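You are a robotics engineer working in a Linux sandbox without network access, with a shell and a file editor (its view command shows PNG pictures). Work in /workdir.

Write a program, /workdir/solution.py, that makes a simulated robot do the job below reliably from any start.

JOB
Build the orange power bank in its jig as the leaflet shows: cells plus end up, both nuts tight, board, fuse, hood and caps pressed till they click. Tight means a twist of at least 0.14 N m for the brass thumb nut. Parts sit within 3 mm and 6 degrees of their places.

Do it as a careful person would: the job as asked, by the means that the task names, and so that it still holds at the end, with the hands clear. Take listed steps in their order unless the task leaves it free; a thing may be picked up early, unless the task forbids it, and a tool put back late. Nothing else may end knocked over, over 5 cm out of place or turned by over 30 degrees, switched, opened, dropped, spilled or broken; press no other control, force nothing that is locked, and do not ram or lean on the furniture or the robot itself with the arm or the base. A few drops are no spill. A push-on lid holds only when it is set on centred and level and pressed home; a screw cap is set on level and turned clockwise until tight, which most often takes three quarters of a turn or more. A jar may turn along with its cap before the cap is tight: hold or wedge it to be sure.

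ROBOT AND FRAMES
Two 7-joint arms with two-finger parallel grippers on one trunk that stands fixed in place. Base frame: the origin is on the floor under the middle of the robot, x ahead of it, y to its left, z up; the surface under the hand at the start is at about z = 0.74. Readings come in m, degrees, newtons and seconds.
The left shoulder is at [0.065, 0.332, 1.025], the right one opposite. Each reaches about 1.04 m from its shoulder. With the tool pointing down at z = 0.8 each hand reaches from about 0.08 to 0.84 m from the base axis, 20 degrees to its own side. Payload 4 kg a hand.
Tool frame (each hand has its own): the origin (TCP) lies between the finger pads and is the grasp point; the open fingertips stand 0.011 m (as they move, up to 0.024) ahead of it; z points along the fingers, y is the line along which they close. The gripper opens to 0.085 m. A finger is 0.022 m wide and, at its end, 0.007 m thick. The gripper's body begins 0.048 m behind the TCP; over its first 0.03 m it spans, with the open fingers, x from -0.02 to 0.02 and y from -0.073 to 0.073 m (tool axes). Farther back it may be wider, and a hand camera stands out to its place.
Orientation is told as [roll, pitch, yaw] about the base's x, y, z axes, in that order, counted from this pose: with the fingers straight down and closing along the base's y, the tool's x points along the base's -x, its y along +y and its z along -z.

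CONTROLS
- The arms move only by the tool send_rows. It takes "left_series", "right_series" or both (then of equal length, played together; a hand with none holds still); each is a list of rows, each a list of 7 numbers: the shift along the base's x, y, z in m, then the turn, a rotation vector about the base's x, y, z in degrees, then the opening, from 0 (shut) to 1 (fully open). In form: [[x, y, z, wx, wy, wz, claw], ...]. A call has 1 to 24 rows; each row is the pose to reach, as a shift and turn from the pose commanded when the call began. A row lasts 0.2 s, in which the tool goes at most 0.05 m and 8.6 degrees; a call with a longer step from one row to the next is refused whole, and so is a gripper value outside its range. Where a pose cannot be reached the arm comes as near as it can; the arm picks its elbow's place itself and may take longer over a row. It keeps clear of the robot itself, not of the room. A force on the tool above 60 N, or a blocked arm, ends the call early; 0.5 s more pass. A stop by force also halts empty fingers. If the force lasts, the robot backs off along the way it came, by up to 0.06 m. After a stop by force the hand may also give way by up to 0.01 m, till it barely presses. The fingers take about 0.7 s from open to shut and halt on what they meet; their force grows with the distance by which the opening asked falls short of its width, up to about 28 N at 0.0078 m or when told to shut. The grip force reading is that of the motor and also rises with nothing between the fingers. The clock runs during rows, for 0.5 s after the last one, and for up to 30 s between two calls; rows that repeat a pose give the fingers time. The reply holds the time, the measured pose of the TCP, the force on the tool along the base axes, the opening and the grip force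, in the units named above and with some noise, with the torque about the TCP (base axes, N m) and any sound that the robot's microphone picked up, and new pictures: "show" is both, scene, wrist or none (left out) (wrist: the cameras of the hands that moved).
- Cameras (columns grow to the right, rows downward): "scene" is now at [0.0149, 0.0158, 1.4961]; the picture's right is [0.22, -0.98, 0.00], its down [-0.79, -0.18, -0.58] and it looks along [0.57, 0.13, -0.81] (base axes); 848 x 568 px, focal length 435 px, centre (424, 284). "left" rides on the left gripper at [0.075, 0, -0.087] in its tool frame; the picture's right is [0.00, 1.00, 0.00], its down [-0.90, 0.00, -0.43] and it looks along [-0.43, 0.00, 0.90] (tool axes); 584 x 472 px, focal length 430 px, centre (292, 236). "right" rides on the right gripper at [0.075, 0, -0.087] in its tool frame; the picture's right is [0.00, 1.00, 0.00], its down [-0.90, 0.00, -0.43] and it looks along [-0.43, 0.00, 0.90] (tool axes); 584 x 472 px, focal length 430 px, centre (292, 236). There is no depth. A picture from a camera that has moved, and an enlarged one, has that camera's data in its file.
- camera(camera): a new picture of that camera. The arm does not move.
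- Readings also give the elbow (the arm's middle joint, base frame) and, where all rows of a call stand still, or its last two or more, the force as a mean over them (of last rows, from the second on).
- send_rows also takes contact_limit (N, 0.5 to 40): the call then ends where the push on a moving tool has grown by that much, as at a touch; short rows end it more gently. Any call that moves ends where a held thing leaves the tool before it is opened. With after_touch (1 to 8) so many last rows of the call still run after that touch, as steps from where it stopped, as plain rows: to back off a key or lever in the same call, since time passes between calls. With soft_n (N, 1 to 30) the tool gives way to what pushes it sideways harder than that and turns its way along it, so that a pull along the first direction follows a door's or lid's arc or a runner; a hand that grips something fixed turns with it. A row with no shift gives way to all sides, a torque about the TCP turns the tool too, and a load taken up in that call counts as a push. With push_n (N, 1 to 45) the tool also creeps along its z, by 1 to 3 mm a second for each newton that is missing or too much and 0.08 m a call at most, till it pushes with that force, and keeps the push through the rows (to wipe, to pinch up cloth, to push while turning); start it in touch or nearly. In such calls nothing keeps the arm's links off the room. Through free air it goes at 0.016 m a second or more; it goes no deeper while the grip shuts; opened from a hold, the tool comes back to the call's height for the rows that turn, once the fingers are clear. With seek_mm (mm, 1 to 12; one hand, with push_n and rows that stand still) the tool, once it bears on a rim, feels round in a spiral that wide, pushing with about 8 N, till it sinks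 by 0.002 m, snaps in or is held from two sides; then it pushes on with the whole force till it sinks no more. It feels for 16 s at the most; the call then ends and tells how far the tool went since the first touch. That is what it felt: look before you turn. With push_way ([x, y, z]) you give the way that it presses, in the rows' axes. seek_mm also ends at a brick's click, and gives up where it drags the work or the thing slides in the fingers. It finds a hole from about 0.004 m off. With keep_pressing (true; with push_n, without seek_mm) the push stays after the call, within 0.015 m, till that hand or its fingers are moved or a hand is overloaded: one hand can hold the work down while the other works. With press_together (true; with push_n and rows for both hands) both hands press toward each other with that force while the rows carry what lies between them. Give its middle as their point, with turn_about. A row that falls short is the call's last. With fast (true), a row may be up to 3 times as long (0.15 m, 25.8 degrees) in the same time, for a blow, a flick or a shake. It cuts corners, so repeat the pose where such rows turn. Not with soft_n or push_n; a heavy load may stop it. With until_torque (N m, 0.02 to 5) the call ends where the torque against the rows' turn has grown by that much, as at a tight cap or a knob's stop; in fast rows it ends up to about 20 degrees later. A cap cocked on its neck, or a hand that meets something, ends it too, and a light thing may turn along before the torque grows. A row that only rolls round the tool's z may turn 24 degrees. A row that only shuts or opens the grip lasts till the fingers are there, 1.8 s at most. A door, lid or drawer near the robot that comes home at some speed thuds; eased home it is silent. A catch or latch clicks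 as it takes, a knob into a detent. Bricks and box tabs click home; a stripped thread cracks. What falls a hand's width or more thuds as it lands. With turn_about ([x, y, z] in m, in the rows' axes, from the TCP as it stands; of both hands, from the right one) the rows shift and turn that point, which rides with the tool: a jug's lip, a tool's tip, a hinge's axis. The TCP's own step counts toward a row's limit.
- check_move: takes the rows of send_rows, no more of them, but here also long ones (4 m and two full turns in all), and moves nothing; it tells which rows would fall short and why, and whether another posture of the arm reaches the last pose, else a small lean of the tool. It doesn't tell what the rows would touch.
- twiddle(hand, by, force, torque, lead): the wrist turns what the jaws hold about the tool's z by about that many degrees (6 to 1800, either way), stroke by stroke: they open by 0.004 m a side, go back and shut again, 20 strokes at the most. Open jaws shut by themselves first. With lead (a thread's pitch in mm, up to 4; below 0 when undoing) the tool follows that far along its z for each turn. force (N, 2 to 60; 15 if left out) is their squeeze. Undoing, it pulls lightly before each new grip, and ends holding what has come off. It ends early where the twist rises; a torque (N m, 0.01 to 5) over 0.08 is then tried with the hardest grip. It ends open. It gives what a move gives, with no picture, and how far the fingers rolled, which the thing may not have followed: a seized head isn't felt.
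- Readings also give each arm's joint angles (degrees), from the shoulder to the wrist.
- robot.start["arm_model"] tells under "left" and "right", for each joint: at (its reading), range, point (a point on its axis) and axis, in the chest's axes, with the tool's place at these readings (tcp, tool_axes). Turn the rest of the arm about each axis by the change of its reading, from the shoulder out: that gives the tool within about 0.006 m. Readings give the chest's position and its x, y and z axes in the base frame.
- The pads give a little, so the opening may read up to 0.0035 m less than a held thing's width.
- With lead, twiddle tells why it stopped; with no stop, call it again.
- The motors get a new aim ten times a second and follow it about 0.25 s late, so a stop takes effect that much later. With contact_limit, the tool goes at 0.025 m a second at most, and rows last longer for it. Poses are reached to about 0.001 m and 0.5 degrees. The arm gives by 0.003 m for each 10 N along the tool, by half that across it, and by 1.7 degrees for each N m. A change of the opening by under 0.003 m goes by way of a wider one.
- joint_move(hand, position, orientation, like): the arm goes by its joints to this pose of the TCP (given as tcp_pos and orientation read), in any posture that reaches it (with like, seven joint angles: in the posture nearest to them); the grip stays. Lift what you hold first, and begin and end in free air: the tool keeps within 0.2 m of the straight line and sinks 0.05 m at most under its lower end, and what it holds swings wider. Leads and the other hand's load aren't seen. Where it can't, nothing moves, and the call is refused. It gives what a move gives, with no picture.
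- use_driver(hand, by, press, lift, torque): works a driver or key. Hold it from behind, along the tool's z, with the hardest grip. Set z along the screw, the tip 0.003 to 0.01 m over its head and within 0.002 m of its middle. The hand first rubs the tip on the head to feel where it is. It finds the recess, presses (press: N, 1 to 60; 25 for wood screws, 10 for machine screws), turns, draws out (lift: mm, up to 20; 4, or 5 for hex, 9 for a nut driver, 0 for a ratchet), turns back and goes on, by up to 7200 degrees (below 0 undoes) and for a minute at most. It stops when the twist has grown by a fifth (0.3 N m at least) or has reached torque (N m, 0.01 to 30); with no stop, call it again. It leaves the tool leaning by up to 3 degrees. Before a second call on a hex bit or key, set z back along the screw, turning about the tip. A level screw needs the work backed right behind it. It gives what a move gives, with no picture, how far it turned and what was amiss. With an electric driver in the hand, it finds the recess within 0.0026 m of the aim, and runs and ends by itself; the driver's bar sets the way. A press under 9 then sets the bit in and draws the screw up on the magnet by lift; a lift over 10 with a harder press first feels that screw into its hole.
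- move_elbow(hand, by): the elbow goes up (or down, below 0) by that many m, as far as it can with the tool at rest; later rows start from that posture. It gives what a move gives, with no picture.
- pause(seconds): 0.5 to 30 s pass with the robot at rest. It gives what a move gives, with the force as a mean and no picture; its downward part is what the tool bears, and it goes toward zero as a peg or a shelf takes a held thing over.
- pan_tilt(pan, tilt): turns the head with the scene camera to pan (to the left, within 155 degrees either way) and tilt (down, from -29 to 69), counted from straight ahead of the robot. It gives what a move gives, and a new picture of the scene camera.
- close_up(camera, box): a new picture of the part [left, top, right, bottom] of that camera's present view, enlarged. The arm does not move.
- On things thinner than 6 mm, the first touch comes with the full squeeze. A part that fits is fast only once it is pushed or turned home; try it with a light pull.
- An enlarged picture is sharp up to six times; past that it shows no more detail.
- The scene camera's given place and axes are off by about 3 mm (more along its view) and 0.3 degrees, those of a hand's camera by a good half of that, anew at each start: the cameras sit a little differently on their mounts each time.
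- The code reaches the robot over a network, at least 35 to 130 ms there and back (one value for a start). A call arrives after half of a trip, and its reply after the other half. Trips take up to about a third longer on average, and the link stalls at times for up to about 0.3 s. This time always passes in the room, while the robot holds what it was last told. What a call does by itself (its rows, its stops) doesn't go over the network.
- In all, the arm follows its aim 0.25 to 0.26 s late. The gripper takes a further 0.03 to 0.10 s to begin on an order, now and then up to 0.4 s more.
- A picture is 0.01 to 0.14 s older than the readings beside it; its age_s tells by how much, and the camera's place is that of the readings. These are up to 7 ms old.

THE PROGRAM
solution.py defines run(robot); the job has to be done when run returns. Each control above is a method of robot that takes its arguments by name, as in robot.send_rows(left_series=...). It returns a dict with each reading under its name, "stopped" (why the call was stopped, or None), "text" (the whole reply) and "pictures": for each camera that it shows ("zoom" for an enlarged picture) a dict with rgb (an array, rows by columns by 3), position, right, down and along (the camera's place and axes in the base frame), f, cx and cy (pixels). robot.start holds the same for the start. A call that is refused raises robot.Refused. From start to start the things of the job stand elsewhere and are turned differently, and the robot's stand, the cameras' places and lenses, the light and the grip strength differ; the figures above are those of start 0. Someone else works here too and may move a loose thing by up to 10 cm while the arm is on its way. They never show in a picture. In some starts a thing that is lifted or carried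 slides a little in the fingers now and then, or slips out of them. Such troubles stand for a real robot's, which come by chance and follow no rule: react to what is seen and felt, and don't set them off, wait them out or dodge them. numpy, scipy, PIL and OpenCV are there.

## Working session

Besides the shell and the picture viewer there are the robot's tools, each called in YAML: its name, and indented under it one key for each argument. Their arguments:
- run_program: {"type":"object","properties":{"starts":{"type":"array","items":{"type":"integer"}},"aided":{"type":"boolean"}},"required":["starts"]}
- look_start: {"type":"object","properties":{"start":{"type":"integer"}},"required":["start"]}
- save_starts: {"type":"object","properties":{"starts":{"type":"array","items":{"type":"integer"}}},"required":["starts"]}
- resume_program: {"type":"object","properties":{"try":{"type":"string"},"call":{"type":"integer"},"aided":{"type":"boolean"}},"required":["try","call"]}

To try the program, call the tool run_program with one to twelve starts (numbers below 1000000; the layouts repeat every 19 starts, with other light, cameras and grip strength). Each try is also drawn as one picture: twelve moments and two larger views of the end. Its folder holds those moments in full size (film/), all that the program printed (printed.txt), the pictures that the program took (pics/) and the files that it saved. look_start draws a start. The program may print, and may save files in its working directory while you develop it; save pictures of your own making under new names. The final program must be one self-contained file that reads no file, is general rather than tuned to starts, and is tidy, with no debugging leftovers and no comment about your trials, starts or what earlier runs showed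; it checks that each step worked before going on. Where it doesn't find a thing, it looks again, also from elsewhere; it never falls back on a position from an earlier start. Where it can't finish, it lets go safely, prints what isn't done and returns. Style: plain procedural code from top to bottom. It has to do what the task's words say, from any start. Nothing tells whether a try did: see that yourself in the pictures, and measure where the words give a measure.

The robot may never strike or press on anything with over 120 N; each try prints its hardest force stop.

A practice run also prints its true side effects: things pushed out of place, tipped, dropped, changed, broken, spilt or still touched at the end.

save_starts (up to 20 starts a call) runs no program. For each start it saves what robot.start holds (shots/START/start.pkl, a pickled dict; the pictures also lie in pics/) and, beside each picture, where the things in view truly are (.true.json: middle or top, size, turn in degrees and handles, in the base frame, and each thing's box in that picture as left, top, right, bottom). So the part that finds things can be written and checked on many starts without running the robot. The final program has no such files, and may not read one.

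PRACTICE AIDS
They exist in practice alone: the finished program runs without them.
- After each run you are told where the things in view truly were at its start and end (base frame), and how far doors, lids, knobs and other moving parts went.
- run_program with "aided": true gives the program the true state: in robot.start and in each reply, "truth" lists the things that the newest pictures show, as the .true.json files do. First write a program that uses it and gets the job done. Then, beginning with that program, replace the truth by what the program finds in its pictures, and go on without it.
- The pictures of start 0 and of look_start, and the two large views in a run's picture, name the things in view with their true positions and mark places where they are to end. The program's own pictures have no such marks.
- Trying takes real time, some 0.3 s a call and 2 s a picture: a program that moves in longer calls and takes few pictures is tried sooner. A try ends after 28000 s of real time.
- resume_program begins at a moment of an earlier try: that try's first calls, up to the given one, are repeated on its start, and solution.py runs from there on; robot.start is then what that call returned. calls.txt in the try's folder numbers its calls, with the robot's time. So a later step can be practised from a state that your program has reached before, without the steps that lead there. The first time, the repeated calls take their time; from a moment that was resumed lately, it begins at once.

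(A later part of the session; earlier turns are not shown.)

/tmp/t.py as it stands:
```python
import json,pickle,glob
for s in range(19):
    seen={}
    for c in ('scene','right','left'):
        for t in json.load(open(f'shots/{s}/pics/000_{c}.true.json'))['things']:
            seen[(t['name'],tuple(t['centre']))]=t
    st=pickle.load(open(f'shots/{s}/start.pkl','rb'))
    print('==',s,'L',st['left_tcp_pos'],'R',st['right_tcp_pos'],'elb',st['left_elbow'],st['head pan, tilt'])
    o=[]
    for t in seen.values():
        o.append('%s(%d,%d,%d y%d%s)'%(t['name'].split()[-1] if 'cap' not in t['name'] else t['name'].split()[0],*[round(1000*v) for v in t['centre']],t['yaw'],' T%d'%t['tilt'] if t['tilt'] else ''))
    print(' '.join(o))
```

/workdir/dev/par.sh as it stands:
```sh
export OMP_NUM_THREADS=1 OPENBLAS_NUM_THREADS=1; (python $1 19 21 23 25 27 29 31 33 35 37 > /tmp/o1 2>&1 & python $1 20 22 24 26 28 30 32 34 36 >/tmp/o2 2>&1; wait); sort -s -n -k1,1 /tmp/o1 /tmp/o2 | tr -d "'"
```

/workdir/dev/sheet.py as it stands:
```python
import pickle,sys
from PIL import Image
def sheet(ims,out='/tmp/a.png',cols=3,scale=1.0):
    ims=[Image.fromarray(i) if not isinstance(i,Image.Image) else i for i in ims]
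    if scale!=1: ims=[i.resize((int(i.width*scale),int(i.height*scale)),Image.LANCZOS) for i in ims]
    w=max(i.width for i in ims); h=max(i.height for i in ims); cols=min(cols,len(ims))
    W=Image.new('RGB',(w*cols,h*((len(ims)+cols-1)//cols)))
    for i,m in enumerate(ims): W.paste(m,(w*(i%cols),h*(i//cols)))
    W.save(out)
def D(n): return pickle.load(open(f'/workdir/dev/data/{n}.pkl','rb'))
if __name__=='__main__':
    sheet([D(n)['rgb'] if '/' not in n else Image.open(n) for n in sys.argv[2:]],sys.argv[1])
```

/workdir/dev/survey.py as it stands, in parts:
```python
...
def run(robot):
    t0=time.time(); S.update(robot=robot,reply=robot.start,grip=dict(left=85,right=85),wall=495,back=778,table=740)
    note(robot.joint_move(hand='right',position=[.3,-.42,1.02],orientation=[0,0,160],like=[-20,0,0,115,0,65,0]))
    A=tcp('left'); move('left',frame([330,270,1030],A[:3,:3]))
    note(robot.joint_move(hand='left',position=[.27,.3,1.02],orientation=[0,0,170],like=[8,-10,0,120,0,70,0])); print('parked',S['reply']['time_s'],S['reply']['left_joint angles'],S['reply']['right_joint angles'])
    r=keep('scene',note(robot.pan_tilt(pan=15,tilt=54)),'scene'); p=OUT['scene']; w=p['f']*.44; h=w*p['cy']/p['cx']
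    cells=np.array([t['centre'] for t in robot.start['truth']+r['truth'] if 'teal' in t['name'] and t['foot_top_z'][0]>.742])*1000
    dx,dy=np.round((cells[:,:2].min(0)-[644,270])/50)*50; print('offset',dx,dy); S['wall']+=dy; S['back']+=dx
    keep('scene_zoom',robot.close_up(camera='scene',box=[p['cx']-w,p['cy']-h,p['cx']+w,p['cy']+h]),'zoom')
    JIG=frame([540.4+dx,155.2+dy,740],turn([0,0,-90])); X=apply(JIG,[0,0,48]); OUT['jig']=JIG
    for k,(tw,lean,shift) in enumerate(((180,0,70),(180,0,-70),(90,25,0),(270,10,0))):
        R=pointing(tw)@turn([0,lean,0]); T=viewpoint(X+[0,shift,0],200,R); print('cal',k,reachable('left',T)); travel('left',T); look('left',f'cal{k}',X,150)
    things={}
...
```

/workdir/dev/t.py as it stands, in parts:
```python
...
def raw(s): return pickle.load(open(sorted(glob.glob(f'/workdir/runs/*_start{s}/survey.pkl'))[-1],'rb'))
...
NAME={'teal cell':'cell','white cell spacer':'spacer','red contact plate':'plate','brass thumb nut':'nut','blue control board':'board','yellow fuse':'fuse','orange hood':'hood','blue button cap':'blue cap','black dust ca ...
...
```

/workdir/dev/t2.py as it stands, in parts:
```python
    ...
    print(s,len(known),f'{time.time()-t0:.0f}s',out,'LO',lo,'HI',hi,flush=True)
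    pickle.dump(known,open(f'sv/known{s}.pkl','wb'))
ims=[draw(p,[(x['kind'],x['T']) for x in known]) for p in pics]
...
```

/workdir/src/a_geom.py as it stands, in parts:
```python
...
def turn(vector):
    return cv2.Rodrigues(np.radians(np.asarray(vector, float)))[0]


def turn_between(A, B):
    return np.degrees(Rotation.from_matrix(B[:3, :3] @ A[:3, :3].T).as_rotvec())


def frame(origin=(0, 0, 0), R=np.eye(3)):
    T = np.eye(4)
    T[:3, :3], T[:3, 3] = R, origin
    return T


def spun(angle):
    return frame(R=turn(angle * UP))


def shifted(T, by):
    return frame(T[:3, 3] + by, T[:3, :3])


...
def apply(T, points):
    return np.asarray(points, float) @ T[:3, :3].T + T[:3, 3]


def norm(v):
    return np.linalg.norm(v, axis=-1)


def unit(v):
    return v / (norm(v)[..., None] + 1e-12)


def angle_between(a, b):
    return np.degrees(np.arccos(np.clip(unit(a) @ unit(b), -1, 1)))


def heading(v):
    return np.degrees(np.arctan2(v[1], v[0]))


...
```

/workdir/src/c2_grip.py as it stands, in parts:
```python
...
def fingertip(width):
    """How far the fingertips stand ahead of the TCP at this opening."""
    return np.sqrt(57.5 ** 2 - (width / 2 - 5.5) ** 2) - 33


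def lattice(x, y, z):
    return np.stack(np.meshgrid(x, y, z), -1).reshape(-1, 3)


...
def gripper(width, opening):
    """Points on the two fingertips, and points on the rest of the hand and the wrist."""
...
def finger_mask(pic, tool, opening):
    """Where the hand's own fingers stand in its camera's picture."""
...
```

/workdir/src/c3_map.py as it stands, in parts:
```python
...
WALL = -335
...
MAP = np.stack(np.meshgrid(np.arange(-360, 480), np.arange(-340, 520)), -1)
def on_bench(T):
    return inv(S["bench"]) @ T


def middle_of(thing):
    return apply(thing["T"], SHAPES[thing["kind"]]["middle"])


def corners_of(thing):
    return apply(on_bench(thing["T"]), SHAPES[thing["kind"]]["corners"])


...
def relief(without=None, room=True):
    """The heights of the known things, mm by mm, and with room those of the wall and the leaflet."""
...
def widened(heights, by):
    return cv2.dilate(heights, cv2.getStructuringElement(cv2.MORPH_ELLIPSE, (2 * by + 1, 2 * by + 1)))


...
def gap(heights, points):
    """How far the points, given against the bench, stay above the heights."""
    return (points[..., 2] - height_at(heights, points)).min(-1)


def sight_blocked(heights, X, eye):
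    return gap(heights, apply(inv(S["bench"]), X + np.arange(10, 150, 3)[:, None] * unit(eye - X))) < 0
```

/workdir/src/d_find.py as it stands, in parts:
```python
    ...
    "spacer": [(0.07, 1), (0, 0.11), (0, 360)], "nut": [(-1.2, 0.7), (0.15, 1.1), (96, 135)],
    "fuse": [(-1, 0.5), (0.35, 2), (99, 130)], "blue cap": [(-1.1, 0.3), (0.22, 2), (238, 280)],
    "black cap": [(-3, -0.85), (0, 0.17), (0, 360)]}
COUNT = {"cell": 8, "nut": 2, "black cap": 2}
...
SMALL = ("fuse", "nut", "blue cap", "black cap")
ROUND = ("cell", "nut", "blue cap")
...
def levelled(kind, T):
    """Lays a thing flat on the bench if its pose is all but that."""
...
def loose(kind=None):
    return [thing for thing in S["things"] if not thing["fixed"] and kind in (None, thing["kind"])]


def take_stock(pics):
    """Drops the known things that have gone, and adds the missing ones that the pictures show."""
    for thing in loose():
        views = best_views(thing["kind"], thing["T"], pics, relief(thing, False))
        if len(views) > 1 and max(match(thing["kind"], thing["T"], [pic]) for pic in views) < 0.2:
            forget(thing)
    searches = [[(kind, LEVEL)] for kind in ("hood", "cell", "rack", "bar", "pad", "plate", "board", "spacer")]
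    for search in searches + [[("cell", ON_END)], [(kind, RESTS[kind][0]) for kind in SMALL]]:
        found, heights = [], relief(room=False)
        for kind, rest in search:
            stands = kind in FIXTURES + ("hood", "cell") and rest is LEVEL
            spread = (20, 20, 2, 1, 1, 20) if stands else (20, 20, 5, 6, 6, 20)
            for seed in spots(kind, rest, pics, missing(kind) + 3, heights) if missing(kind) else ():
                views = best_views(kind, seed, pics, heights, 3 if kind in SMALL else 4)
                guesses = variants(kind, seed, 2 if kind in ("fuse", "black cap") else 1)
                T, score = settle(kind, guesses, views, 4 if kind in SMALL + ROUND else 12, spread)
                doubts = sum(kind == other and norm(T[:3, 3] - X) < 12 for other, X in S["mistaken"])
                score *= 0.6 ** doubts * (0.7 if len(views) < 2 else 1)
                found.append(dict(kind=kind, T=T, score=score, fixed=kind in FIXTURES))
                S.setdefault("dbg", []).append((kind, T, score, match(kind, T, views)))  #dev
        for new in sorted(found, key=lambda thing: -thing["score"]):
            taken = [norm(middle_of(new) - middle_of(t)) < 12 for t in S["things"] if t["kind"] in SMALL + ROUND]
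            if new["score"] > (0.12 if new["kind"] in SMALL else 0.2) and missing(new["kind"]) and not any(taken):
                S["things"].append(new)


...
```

```bash
cd /workdir/src; python - <<'E'
p='d_find.py'; s=open(p).read()
s=s.replace('''spread = (20, 20, 2, 1, 1, 20) if stands else (20, 20, 5, 6, 6, 20)''','''spread = (20, 20, 1, 1, 1, 20) if stands or kind in SMALL else (20, 20, 5, 6, 6, 20)''')
open(p,'w').write(s)
E
cat > e_move.py <<'E'
from d_find import *  #dev
# ---------------------------------------------------------------- moving the arms

OPEN = 85
OTHER = {"left": "right", "right": "left"}
PARKED = {"left": frame([270, 300, 1020], turn(170 * UP) @ DOWN), "right": frame([300, -420, 1020], turn(160 * UP) @ DOWN)}


class Mishap(Exception):
    """A step went wrong in a way that a new attempt may mend."""


def tcp(hand):
    R = Rotation.from_euler("xyz", S["reply"][hand + "_orientation"], degrees=True).as_matrix() @ DOWN
    return frame(1000 * np.array(S["reply"][hand + "_tcp_pos"]), R)


def opening(hand):
    return 1000 * S["reply"][hand + "_opening"]


def note(reply):
    """Keeps the readings, listens for a click and checks that nothing has left a hand."""
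    S["reply"] = reply
    S["clicked"] |= "snap" in reply["text"]
    dev_note(reply)  #dev
    for hand, held in list(S["held"].items()):
        if opening(hand) < held["width"] - 4:
            del S["held"][hand]
            S["places to check"].append(tcp(hand)[:3, 3])
            raise Mishap(f"the {held['kind']} slipped out of the {hand} hand")
    return reply


def posture(hand, T):
    """The joint angles for this tool pose, with the elbow straight above the arm's line."""
    side = 1 if hand == "left" else -1
    wrist = T[:3, 3] - 309.5 * T[:3, 2] - [60, 330 * side, 1025]
    span = norm(wrist)
    elbow = np.arccos(np.clip((span ** 2 - 420.8 ** 2 - 314.4 ** 2) / (2 * 420.8 * 314.4), -1, 1))
    lift = np.arccos(wrist[2] / span) - np.arctan2(314.4 * np.sin(elbow), 420.8 + 314.4 * np.cos(elbow))
    pan, lift, elbow = heading(wrist), np.degrees(lift), np.degrees(elbow)
    M = (turn(UP * pan) @ turn([0, lift + elbow, 0])).T @ T[:3, :3] * (-1, -1, 1)
    roll, bend = heading(M[:, 2]), angle_between(M[:, 2], UP)
    twist = heading([M[0, 0] + M[1, 1], M[1, 0] - M[0, 1]])
    if abs(roll) > 125:
        roll, bend = roll - 180 * np.sign(roll), -bend
    return np.array([-side * pan, lift, 0, elbow, side * roll, bend, side * ((twist - roll + 180) % 360 - 180)])


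def strain(hand, T):
    """How awkward this pose is for the arm; infinite where it is out of reach."""
    q = posture(hand, T)
    excess = np.maximum([45 - q[3], q[3] - 120, abs(q[5]) - 92, 35 - q[5], (abs(q[6]) - 125) / 2], 0) / 20
    change = np.abs(q - S["reply"][hand + "_joint angles"]).max()
    return np.inf if excess.max() > 1 else (excess ** 2).sum() + change / 400


def move(hand, *path, grip=None, step=44, **options):
    """Goes along straight lines through the poses. Returns why it was stopped, if it was."""
    S["grip"][hand] = S["grip"][hand] if grip is None else min(grip, OPEN)
    poses = [tcp(hand)]
    for T in path or poses[:]:
        A = poses[-1]
        shift, spin = T[:3, 3] - A[:3, 3], turn_between(A, T)
        only_rolls = norm(shift) < 0.01 and norm(np.cross(spin, A[:3, 2])) < 0.01
        n = int(max(norm(shift) / step, norm(spin) / (22 if only_rolls else 8.2))) + 1
        poses += [frame(A[:3, 3] + s * shift, turn(s * spin) @ A[:3, :3]) for s in np.arange(1, n + 1) / n]
    for first in range(0, len(poses) - 1, 16):
        A = poses[first]
        rows = [[*(T[:3, 3] - A[:3, 3]) / 1000, *turn_between(A, T), S["grip"][hand] / OPEN] for T in poses[first + 1:first + 17]]
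        stopped = note(S["robot"].send_rows(**{hand + "_series": np.array(rows).tolist()}, **options))["stopped"]
        if stopped and not options:
            raise Mishap(f"the {hand} arm was stopped: {stopped}")
        if stopped:
            return stopped
    return None


def align(hand, T, tolerance=0.5):
    for _ in range(4):
        if norm((tcp(hand) - T)[:3, 3] * (1, 1, 0.5)) < tolerance and norm(turn_between(tcp(hand), T)) < tolerance:
            break
        move(hand, T)


def swing(hand, T):
    angles = Rotation.from_matrix(T[:3, :3] @ DOWN).as_euler("xyz", degrees=True).tolist()
    reply = note(S["robot"].joint_move(hand=hand, position=(T[:3, 3] / 1000).tolist(), orientation=angles,
                                       like=posture(hand, T).tolist()))
    if reply["stopped"]:
        raise Mishap(f"the {hand} arm was stopped: {reply['stopped']}")


def aloft(hand, T, clearance):
    """The pose, raised until the hand and its load clear all that stands on the bench."""
    held = S["held"].get(hand)
    load = [apply(held["offset"], SHAPES[held["kind"]]["corners"])] if held else []
    lowest = apply(on_bench(T), np.vstack([*gripper(20, OPEN), *load]))[:, 2].min()
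    highest = max(corners_of(thing)[:, 2].max() for thing in S["things"])
    return shifted(T, UP * max(0, highest + clearance - lowest))


def roomy(T):
    """The nearest pose in which the hand can turn any way without meeting the wall or the leaflet."""
    x, y, z = on_bench(T)[:3, 3]
    return frame(apply(S["bench"], [max(x, WALL + 135), min(y, 170), z]), T[:3, :3])


def travel(hand, T, grip=None):
    """Goes up, across and down to the pose; a large turn is made by the joints, in free air."""
    A = tcp(hand)
    change = np.abs(posture(hand, aloft(hand, T, 20)) - S["reply"][hand + "_joint angles"])
    if change[2] < 12 and change[6] < 90 and norm(turn_between(A, T)) < 32:
        move(hand, aloft(hand, A, 20), aloft(hand, T, 20), grip=grip)
    else:
        start, end = aloft(hand, A, 70), aloft(hand, T, 70)
        if np.abs(roomy(start) - A).max() > 5:
            move(hand, start, roomy(start), grip=grip)
        swing(hand, roomy(end))
        if np.abs(roomy(end) - end).max() > 5:
            move(hand, end, grip=grip)
    if np.abs(tcp(hand) - T).max() > 3 or grip not in (None, S["grip"][hand]):
        move(hand, T, grip=grip)


def park(hand):
    if norm((tcp(hand) - PARKED[hand])[:3, 3]) > 60:
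        travel(hand, PARKED[hand])


# ---------------------------------------------------------------- looking

def picture(shot, T):
    log = cv2.GaussianBlur(np.log(shot["rgb"] + np.float32(12)), (0, 0), 0.8)
    return dict(log=log, T=T, f=shot["f"], centre=np.array([shot["cx"], shot["cy"]]), covered=np.zeros(log.shape[:2], bool))


def look(hand, X=None, size=None):
    """A picture from the hand's camera, enlarged on a patch of this size round the point X."""
    note(S["robot"].pause(seconds=0.5))
    T = tcp(hand) @ S["mount"][hand]
    if size is None:
        shot = S["robot"].camera(camera=hand)["pictures"][hand]
    else:
        lens = S["robot"].start["pictures"][hand]
        whole, d = np.array(lens["rgb"].shape[1::-1]), apply(inv(T), X)
        half = whole / 2 * np.clip(lens["f"] * size / norm(d) / whole[1], 1 / 6, 0.99)
        at = np.clip(d[:2] / d[2] * lens["f"] + [lens["cx"], lens["cy"]], half, whole - half)
        shot = S["robot"].close_up(camera=hand, box=[*(at - half).tolist(), *(at + half).tolist()])["pictures"]["zoom"]
    pic = picture(shot, T)
    pic["covered"] = finger_mask(pic, tcp(hand), opening(hand))
    dev_pic(hand, shot, pic)  #dev
    return pic


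def look_at(hand, X, distance, size=None, earlier=(), thing=None, twist=None):
    """Takes the camera to where it sees X well, from another side than in the earlier pictures."""
    heights, hand_points, options = relief(thing), np.vstack(gripper(OPEN, OPEN)), []
    sight, walls = widened(heights, 5) if thing else heights * 0, widened(heights, 20)
    for slant, azimuth in product((20, 32, 44), range(0, 360, 30)):
        R = turn(azimuth * UP) @ turn([0, slant, 0])
        eye = X + distance * R[:, 2]
        sameness = sum(max(0, 1 - angle_between(R[:, 2], pic["T"][:3, 3] - X) / 38) for pic in earlier)
        cost = (slant - 20) / 20 + 6 * sameness + 8 * sight_blocked(sight, X, eye)
        for roll in range(0, 360, 30):
            T = frame(eye, R @ turn(roll * UP) @ DOWN) @ inv(MOUNT)
            off_twist = 0 if twist is None else abs((heading(-T[:, 0]) - twist + 180) % 360 - 180) / 20
            options.append((cost + off_twist + (angle_between(T[:3, 2], -UP) / 60) ** 2 + 2 * strain(hand, T), T))
    for cost, T in sorted(options, key=lambda option: option[0]):
        if cost + strain(hand, roomy(aloft(hand, T, 70))) < np.inf and gap(walls, apply(on_bench(T), hand_points)) > 15:
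            park(OTHER[hand])
            travel(hand, T, OPEN)
            return look(hand, X, size)
    raise Mishap(f"the {hand} camera finds no view of the place")

E
cat > f_plan.py <<'E'
from e_move import *  #dev
# ---------------------------------------------------------------- choosing grips

# The faces that may be gripped: the solid's number, the closing axis and half the usable length.
PINCHES = {"cell": [(0, 1, 0)], "spacer": [(0, 1, 25)], "plate": [(1, 1, 15), (1, 0, 7)], "nut": [(0, 1, 0)],
           "board": [(4, 1, 7), (5, 1, 7)], "fuse": [(0, 1, 9.5), (0, 0, 2.75)], "hood": [(0, 1, 25)],
           "black cap": [(0, 1, 6.5), (0, 0, 3), (1, 0, 2.2)], "blue cap": [(0, 1, 0), (1, 1, 0)]}
KEEP_ABOVE = {"plate": 2.4, "board": 5}
# In a handover the giving fingers stay below this height on the part, the taking ones above it.
SHARE_AT = {"cell": 38, "nut": 4.2, "fuse": 5, "black cap": 2.4, "blue cap": 2}
SLACKS = {10: 0, 5.5: 0.5}
MAX_LEAN = 52


def symmetries(kind):
    return [spun(angle) for angle in range(0, 360, 15 if kind in ROUND else 180 if kind in SMALL else 360)]


def pinch_frame(kind, pinch, angle, flip):
    """The tool's pose on the part with the fingertips at the middle of the face, and the width."""
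    outline, bottom, top, _ = SHAPES[kind]["solids"][pinch[0]]
    width = np.ptp(outline, axis=0)[pinch[1]]
    R = turn(UP * 90 * (1 - pinch[1])) @ turn([0, angle, 0]) @ turn(UP * flip) @ DOWN
    return frame([*outline.mean(0), (bottom + top) / 2] - fingertip(width) * R[:, 2], R), width


@lru_cache
def pad_places(kind, pinch, angle, flip, low, high):
    """The places of the TCP at which the pads cover enough of the face, and how poor each is."""
    shape, half = SHAPES[kind], pinch[2]
    _, bottom, top, _ = shape["solids"][pinch[0]]
    G, width = pinch_frame(kind, pinch, angle, flip)
    along, up = np.linspace(-half, half, 13 if half else 1), ((np.arange(32) + 0.5) / 32 - 0.5) * (top - bottom)
    face = (lattice(along, [0], up) if pinch[1] else lattice([0], along, up)) @ G[:3, :3]
    (left, _, near), (right, _, far) = face.min(0), face.max(0)
    shifts = lattice(np.linspace(left - 8, right + 8, 25), [0], np.linspace(near + 2, min(far + 4, near + 26), 20))
    on_pad = (np.abs(face[:, 0] - shifts[:, :1]) <= 11) & (face[:, 2] <= shifts[:, 2:])
    enough = (min(2 * half, 22) + 1) * min(top - bottom - 1.5, 16)
    cover = np.minimum(on_pad.mean(1) * (2 * half + 1) * (top - bottom) / enough, 1)
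    centre = on_pad @ face / np.maximum(on_pad.sum(1), 1)[:, None]
    flaws = 3 * (1 - cover) + 0.03 * np.abs(centre[:, 0] - shifts[:, 0]) + 0.02 * np.abs(centre[:, 0]) + 0.002 * shifts[:, 2]
    places, tips = apply(G, shifts), gripper(width, width + max(SLACKS))[0] @ G[:3, :3].T
    good = (cover >= 0.35) & (places[:, 2] + tips[:, 2].min() >= low) & (places[:, 2] + tips[:, 2].max() <= high)
    for i, (normals, offsets) in enumerate(shape["planes"]):
        if i != pinch[0]:
            good[good] = ((places[good, None] + tips) @ normals.T - offsets).max(2).min(1) > 0.5
    return places[good], flaws[good] + (0.5 if pinch[1] == 0 else 0)


def obstacle_maps(without=None):
    heights = relief(without)
    return [widened(heights, by) for by in (1, 3, 7)]


def crowding(maps, P, R, places, width):
    """For each place of the TCP on a part at P: the cost of the tight room, and the opening to use."""
    P, costs = on_bench(P), []
    for slack, penalty in SLACKS.items():
        tips, body = (np.float32(apply(P, places)[:, None] + points @ (P[:3, :3] @ R).T) for points in gripper(width, width + slack))
        free = gap(maps[0], tips) > 0.8
        free[free] = gap(maps[2], body[free]) > 4
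        costs.append(np.where(free, penalty + 0.7 * (gap(maps[1], tips) < 0.8), np.inf))
    return np.min(costs, 0), width + np.array(list(SLACKS))[np.argmin(costs, 0)]


def effort(hand, T):
    """The cost of working at this tool pose and of getting there from above."""
    lean = angle_between(T[:3, 2], -UP)
    if lean > MAX_LEAN:
        return np.inf
    failures = sum(norm((T - F)[:3, 3]) < 20 and norm(turn_between(T, F)) < 18 for F in S["failed grips"])
    high = frame([*T[:2, 3], S["bench"][2, 3] + 215], T[:3, :3])
    return (lean / 25) ** 2 + strain(hand, T) + strain(hand, high) / 4 + strain(hand, roomy(high)) / 4 + 2 * failures


def grips(hand, kind, sites, maps, low=-99, high=999, count=1):
    """The best grips that suit the part at all these poses, each turned as its symmetry allows."""
    low, spins, options, found = max(low, KEEP_ABOVE.get(kind, low)), symmetries(kind), [], []
    for pinch, angle, flip in product(PINCHES[kind], range(-180, 180, 10), (0, 180) if len(spins) == 1 else (0,)):
        G, width = pinch_frame(kind, pinch, angle, flip)
        efforts = np.array([[effort(hand, P @ spin @ G) for spin in spins] for P in sites])
        options.append((efforts.min(1).sum(), efforts, G[:3, :3], width, (pinch, angle, flip)))
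    for bound, efforts, R, width, key in sorted(options, key=lambda option: option[0]):
        if bound >= (found[count - 1]["cost"] if len(found) >= count else np.inf):
            break
        places, flaws = pad_places(kind, *key, low, high)
        if not len(places):
            continue
        costs, openings = np.full((2, *efforts.shape, len(places)), np.inf)
        for i, j in np.argwhere(np.isfinite(efforts)):
            costs[i, j], openings[i, j] = crowding(maps, sites[i] @ spins[j], R, places, width)
        costs += efforts[..., None]
        total = flaws + costs.min(1).sum(0)
        k = total.argmin()
        j = costs[0, :, k].argmin()
        if total[k] < np.inf:
            found.append(dict(cost=total[k], tool=spins[j] @ frame(places[k], R), width=width, opening=openings[0, j, k]))
            found.sort(key=lambda grip: grip["cost"])
    return found[:count]


def fitting_pose(held, seats, maps):
    """Of a part's poses at its seat, the one that best suits the hand as it holds the part now."""
    G, options = inv(held["offset"]), []
    for P in seats:
        costs, openings = zip(*(crowding(maps, shifted(P, rise * UP), G[:3, :3], G[None, :3, 3], held["width"]) for rise in (0, 2.5)))
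        options.append((min(costs[0][0], costs[1][0] + 2) + effort("left", P @ G), P, openings[np.isinf(costs[0][0]) * 1][0]))
    cost, P, release = min(options, key=lambda option: option[0])
    if cost == np.inf:
        raise Mishap(f"the {held['kind']} sits askew in the fingers")
    return P, release


def hands_clear(give, take):
    """Tells whether the two hands keep clear of each other on the same part."""
    hands = [[apply(grip["tool"], points) for points in gripper(grip["width"], grip["width"] + 12)] for grip in (give, take)]
    gaps = [cdist(np.vstack(a), b[1]).min() for a, b in (hands, hands[::-1])]
    return angle_between(give["tool"][:3, 2], take["tool"][:3, 2]) > 70 and min(gaps) > 18


def meeting_pose(give, take):
    """The pose in the air in which both hands reach the part most easily, and its cost."""
    across, options = unit(take["tool"][:3, 2] - give["tool"][:3, 2]), []
    upright = Rotation.align_vectors([[0, -1, 0]], [across])[0].as_matrix()
    for yaw, pitch, roll in product((0, -25, 25), (0, -20, 20), range(0, 360, 20)):
        P = frame([440, 20, S["bench"][2, 3] + 240], turn(yaw * UP) @ turn([pitch, 0, 0]) @ turn([0, roll, 0]) @ upright)
        tools = {"right": P @ give["tool"], "left": P @ take["tool"]}
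        options.append((sum(strain(hand, T) + strain(hand, T @ frame([0, 0, -70])) + (angle_between(T[:3, 2], -UP) / 70) ** 2
                            for hand, T in tools.items()), P))
    return min(options, key=lambda option: option[0])


def plan_handover(thing, seat, maps):
    """A grip for the right hand on the lying part, one for the left that suits the seat, and their meeting."""
    kind, plans = thing["kind"], []
    if kind not in SHARE_AT:
        return None
    gives = grips("right", kind, [thing["T"]], maps, high=SHARE_AT[kind], count=6)
    takes = grips("left", kind, [seat], maps, low=SHARE_AT[kind] + 1.2, count=3) if gives else []
    pairs = [({**give, "tool": give["tool"] @ spun(flip)}, {**take, "tool": spin @ take["tool"]})
             for give, take, flip, spin in product(gives, takes, (0, 180), symmetries(kind)[::6 if kind in ROUND else 1])]
    for give, take in sorted(pairs, key=lambda pair: pair[0]["cost"] + pair[1]["cost"]):
        pick_up = thing["T"] @ give["tool"]
        room = crowding(maps, thing["T"], give["tool"][:3, :3], give["tool"][None, :3, 3], give["width"])[0][0]
        if len(plans) < 6 and effort("right", pick_up) + room < np.inf and hands_clear(give, take):
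            cost, P = meeting_pose(give, take)
            cost += give["cost"] + take["cost"] + strain("right", pick_up)
            plans += [dict(cost=cost, give=give, take=take, meeting=P)] if cost < np.inf else []
    return min(plans, key=lambda plan: plan["cost"], default=None)


def free_spot(kind):
    """A clear place in front of the jig that both hands reach."""
    room = cv2.distanceTransform(np.uint8(relief() == 0), cv2.DIST_L2, 3)
    score = np.minimum(room, SHAPES[kind]["size"] / 2 + 45) - 0.08 * norm(MAP - (130, -130))
    score[(np.abs(MAP - (90, -150)) > (190, 90)).any(-1)] = -np.inf
    return MAP[np.unravel_index(score.argmax(), score.shape)]

E
cat > ../dev/t6.py <<'E'
from t import *
from f_plan import *
SEAT={'cell':(-36,12,28),'spacer':(0,0,62),'plate':(0,0,73),'nut':(57,9,80),'board':(0,0,83),'fuse':(0,11,89.5),'hood':(0,0,42),'black cap':(24,-8,105.5),'blue cap':(0,-8,105.5)}
for s in map(int,sys.argv[1:]):
    O=raw(s); S['bench']=J=O['jig']; S['things']=pickle.load(open(f'sv/known{s}.pkl','rb')); S['failed grips']=[]; S['held']={}
    S['reply']={'left_joint angles':[8,-10,0,120,0,70,0],'right_joint angles':[-20,0,0,115,0,65,0]}; out=[]; T0=time.time()
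    for kind in SEAT:
        th=loose(kind)
        if kind=='cell': th=sorted(th,key=lambda t:middle_of(t)[1])[-1:]
        for t in th:
            t['T']=levelled(kind,t['T'])
            t0=time.time(); maps=obstacle_maps(t); seat=J@frame(SEAT[kind]); g=grips('left',kind,[t['T'],shifted(seat,-.5*UP)],maps)
            if g and g[0]['cost']<6:
                g=g[0]; T=t['T']@g['tool']
                if g['cost']>1.6: out.append(f"{kind[:5]} {g['cost']:.1f} l{angle_between(T[:3,2],-UP):.0f}")
            else:
                p=plan_handover(t,seat,maps)
                out.append(f"{kind[:5]} "+(f"(A{g[0]['cost']:.0f})" if g else '')+(f"B{p['cost']:.1f}" if p else 'C'+str([round(x['cost'],1) for h in('left','right') for x in grips(h,kind,[t['T']],maps)])))
            if time.time()-t0>4: out.append(f'[{kind} {time.time()-t0:.0f}s]')
            t['T']=seat if kind!='cell' else shifted(seat,-20*UP); t['fixed']=True
    print(s,'; '.join(out).replace('np.float64',''),f'{time.time()-T0:.0f}s',flush=True)
E
cd ../dev; time sh par.sh t6.py
```

```text
19 [cell 4s]; nut C[]; [nut 9s]; fuse C[]; black C[(0.3)] 23s
20 nut C[(2.7)]; [nut 11s]; fuse C[(1.1), (1.1)]; hood 5.9 l40; black 1.6 l10; black C[(0.7)] 22s
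21 nut 1.8 l9; [nut 6s]; nut C[]; [nut 12s]; board 1.8 l3; fuse C[]; hood 2.2 l21; black 4.5 l22; black C[(0.7), (0.7)]; [blue cap 5s] 29s
22 plate 2.4 l10; nut C[]; [nut 16s]; nut C[]; [nut 15s]; fuse C[]; black 1.9 l14; black C[(0.3), (0.3)] 41s
23 nut C[(0.3), (0.7)]; [nut 9s]; fuse C[]; hood 4.0 l31; black C[(0.3), (1.7)]; [blue cap 5s] 23s
24 plate 1.6 l5; nut C[(1.8), (2.9)]; [nut 8s]; fuse C[]; hood 2.1 l21; black 3.3 l26; black C[(0.3), (0.3)]; [blue cap 5s] 21s
25 plate 2.8 l12; nut C[]; [nut 6s]; nut C[]; [nut 11s]; fuse C[]; black 3.8 l20; black C[(1.5), (0.7)] 25s
26 nut C[(1.4)]; [nut 8s]; fuse C[]; black C[(0.2), (0.3)] 18s
27 plate 1.6 l6; nut 3.4 l19; nut C[(3.8), (1.3)]; [nut 8s]; board 3.8 l23; fuse C[]; black C[(0.5), (1.6)]; blue  2.7 l14; [blue cap 7s] 22s
28 nut (A7)C[(4.3), (1.6)]; nut C[]; [nut 8s]; board 2.9 l23; fuse C[]; black 2.1 l8; black C[(1.5), (1.5)] 17s
29 plate 2.4 l11; nut C[]; [nut 5s]; nut C[]; [nut 8s]; fuse C[(1.9)]; hood C[(0.9)]; black 2.4 l15; black C[(0.2), (0.2)] 20s
30 nut C[(0.7), (1.8)]; [nut 7s]; fuse C[(2.2), (2.3)]; hood C[(0.5)]; black C[(3.5), (2.5)] 15s
31 plate 1.7 l4; nut C[]; [nut 10s]; nut C[]; [nut 6s]; fuse C[(2.0), (2.0)]; black C[(2.6), (1.2)] 23s
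32 plate 2.5 l11; nut C[(2.0)]; [nut 7s]; board 1.6 l2; black C[(2.1), (2.0)] 16s
33 nut C[(2.1), (4.0)]; [nut 5s]; board 3.9 l22; fuse C[]; hood 2.4 l20; black C[(0.2), (0.2)]; [blue cap 4s] 14s
34 plate 2.4 l7; nut 2.4 l15; fuse C[(1.9)]; hood 3.6 l30; black C[(0.3), (0.3)] 9s
35 nut C[]; [nut 6s]; nut C[]; [nut 8s]; fuse C[]; black C[(1.0), (0.9)] 20s
36 plate 1.9 l9; nut C[]; [nut 8s]; nut C[(0.3), (0.8)]; [nut 8s]; board 1.6 l0; hood 2.0 l20; black C[(0.3), (0.3)]; blue  1.7 l10; [blue cap 5s] 25s
37 plate 3.0 l10; fuse C[]; black C[(1.1), (3.2)] 7s
real	3m27.834s
user	6m26.594s
sys	0m1.270s
```

```bash
cd /workdir/dev; python - <<'E'
s=open('t6.py').read()
s=s.replace("        for t in th:\n","        for n,t in enumerate(th):\n            c=[np.array(x['centre'])*1000 for x in O['things'] if NAME[x['name']]==kind]; c=min(c,key=lambda c:norm(c-middle_of(t))) if c else None\n            if kind in ('nut','fuse','blue cap') and c is not None and norm(c-middle_of(t))<12: t['T']=shifted(t['T'],c-middle_of(t))\n")
s=s.replace("seat=J@frame(SEAT[kind])","seat=J@frame(np.multiply(SEAT[kind],(1-2*n,1,1)))")
s=s.replace("t['T']=levelled(kind,t['T'])","t['T']=levelled(kind,t['T'])\n            if kind=='nut': t['T']=frame([*t['T'][:2,3],740])")
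open('t6.py','w').write(s)
E
cat > t7.py <<'E'
from t import *
from f_plan import *
s=19;O=raw(s); S['bench']=J=O['jig']; S['things']=pickle.load(open(f'sv/known{s}.pkl','rb')); S['failed grips']=[]; S['held']={}
S['reply']={'left_joint angles':[8,-10,0,120,0,70,0],'right_joint angles':[-20,0,0,115,0,65,0]}
t=loose('fuse')[0]; print(on_bench(t['T'])); t['T']=levelled('fuse',t['T']); print(on_bench(t['T'])); maps=obstacle_maps(t)
gv=grips('right','fuse',[t['T']],maps,high=5,count=6); tk=grips('left','fuse',[J@frame([0,11,89.5])],maps,low=6.2,count=3)
for g in gv+tk: print(g['cost'],g['tool'][:3,3],g['tool'][:3,2],g['width'])
for g in gv[:1]:
  for f in (0,180):
    g={**g,'tool':g['tool']@spun(f)}
    for k in tk[:1]: print(hands_clear(g,k),meeting_pose(g,k)[0])
E
python t7.py
```

```text
[[  0.34  -0.02   0.94 249.09]
 [  0.94   0.05  -0.34 -62.76]
 [ -0.04   1.     0.03  -0.48]
 [  0.     0.     0.     1.  ]]
[[  0.34  -0.02   0.94 249.09]
 [  0.94   0.05  -0.34 -62.76]
 [ -0.04   1.     0.03  -0.48]
 [  0.     0.     0.     1.  ]]
1.7530869961383604 [ 0.    0.   30.99] [ 0.  0. -1.] 5.5
2.1654152040345336 [ 0.    0.   30.91] [ 0.  0. -1.] 19.0
2.6316437972323516 [ 0.    3.26 32.11] [ 0.    0.17 -0.98] 19.0
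```

```bash
cd /workdir/dev; time sh par.sh t6.py
```

```text
19 nut 2.5 l10; fuse C[(1.1), (1.0)] 9s
20 fuse C[(1.1), (1.1)]; hood 5.9 l40; black 1.6 l10 7s
21 board 1.8 l3; fuse C[(1.3), (1.2)]; hood 2.2 l21; black 4.5 l22; black B4.4 8s
22 plate 2.4 l10; fuse B7.2; black 1.9 l14 9s
23 fuse C[(1.1), (1.1)]; hood 4.0 l31; [blue cap 4s] 9s
24 plate 1.6 l5; board 1.6 l1; fuse C[(2.3), (1.1)]; hood 2.1 l21; black 3.3 l26 6s
25 plate 2.8 l12; nut 2.7 l20; fuse C[(1.1), (1.0)]; black 3.8 l20; black 3.1 l23; [blue cap 4s] 9s
26 fuse C[] 8s
27 plate 1.6 l6; nut 2.1 l20; board 3.8 l23; fuse C[(1.1), (1.1)]; blue  2.8 l10; [blue cap 6s] 10s
28 nut (A7)C[(4.3), (1.6)]; board 2.9 l23; fuse C[(1.1)]; black 2.1 l8; black 1.8 l7 8s
29 plate 2.4 l11; nut 3.9 l30; fuse C[(1.9)]; hood C[(0.9)]; black 2.4 l15 7s
30 fuse C[(2.2), (2.3)]; hood C[(0.5)]; black 3.8 l13 7s
31 plate 1.7 l4; nut 2.1 l20; fuse C[(1.9), (2.0)]; black 3.0 l13 7s
32 plate 2.5 l11; board 1.6 l2; black 3.0 l5 7s
33 board 3.9 l22; fuse C[(3.4), (1.0)]; hood 2.4 l20 6s
34 plate 2.4 l7; nut 2.0 l10; fuse C[(1.9)]; hood 3.6 l30 6s
35 fuse C[(3.3)] 6s
36 plate 1.9 l9; board 1.6 l0; hood 2.0 l20; blue  1.7 l10; [blue cap 4s] 9s
37 plate 3.0 l10; fuse C[(3.0), (2.6)] 6s
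real	1m19.722s
user	2m26.483s
sys	0m0.567s
```

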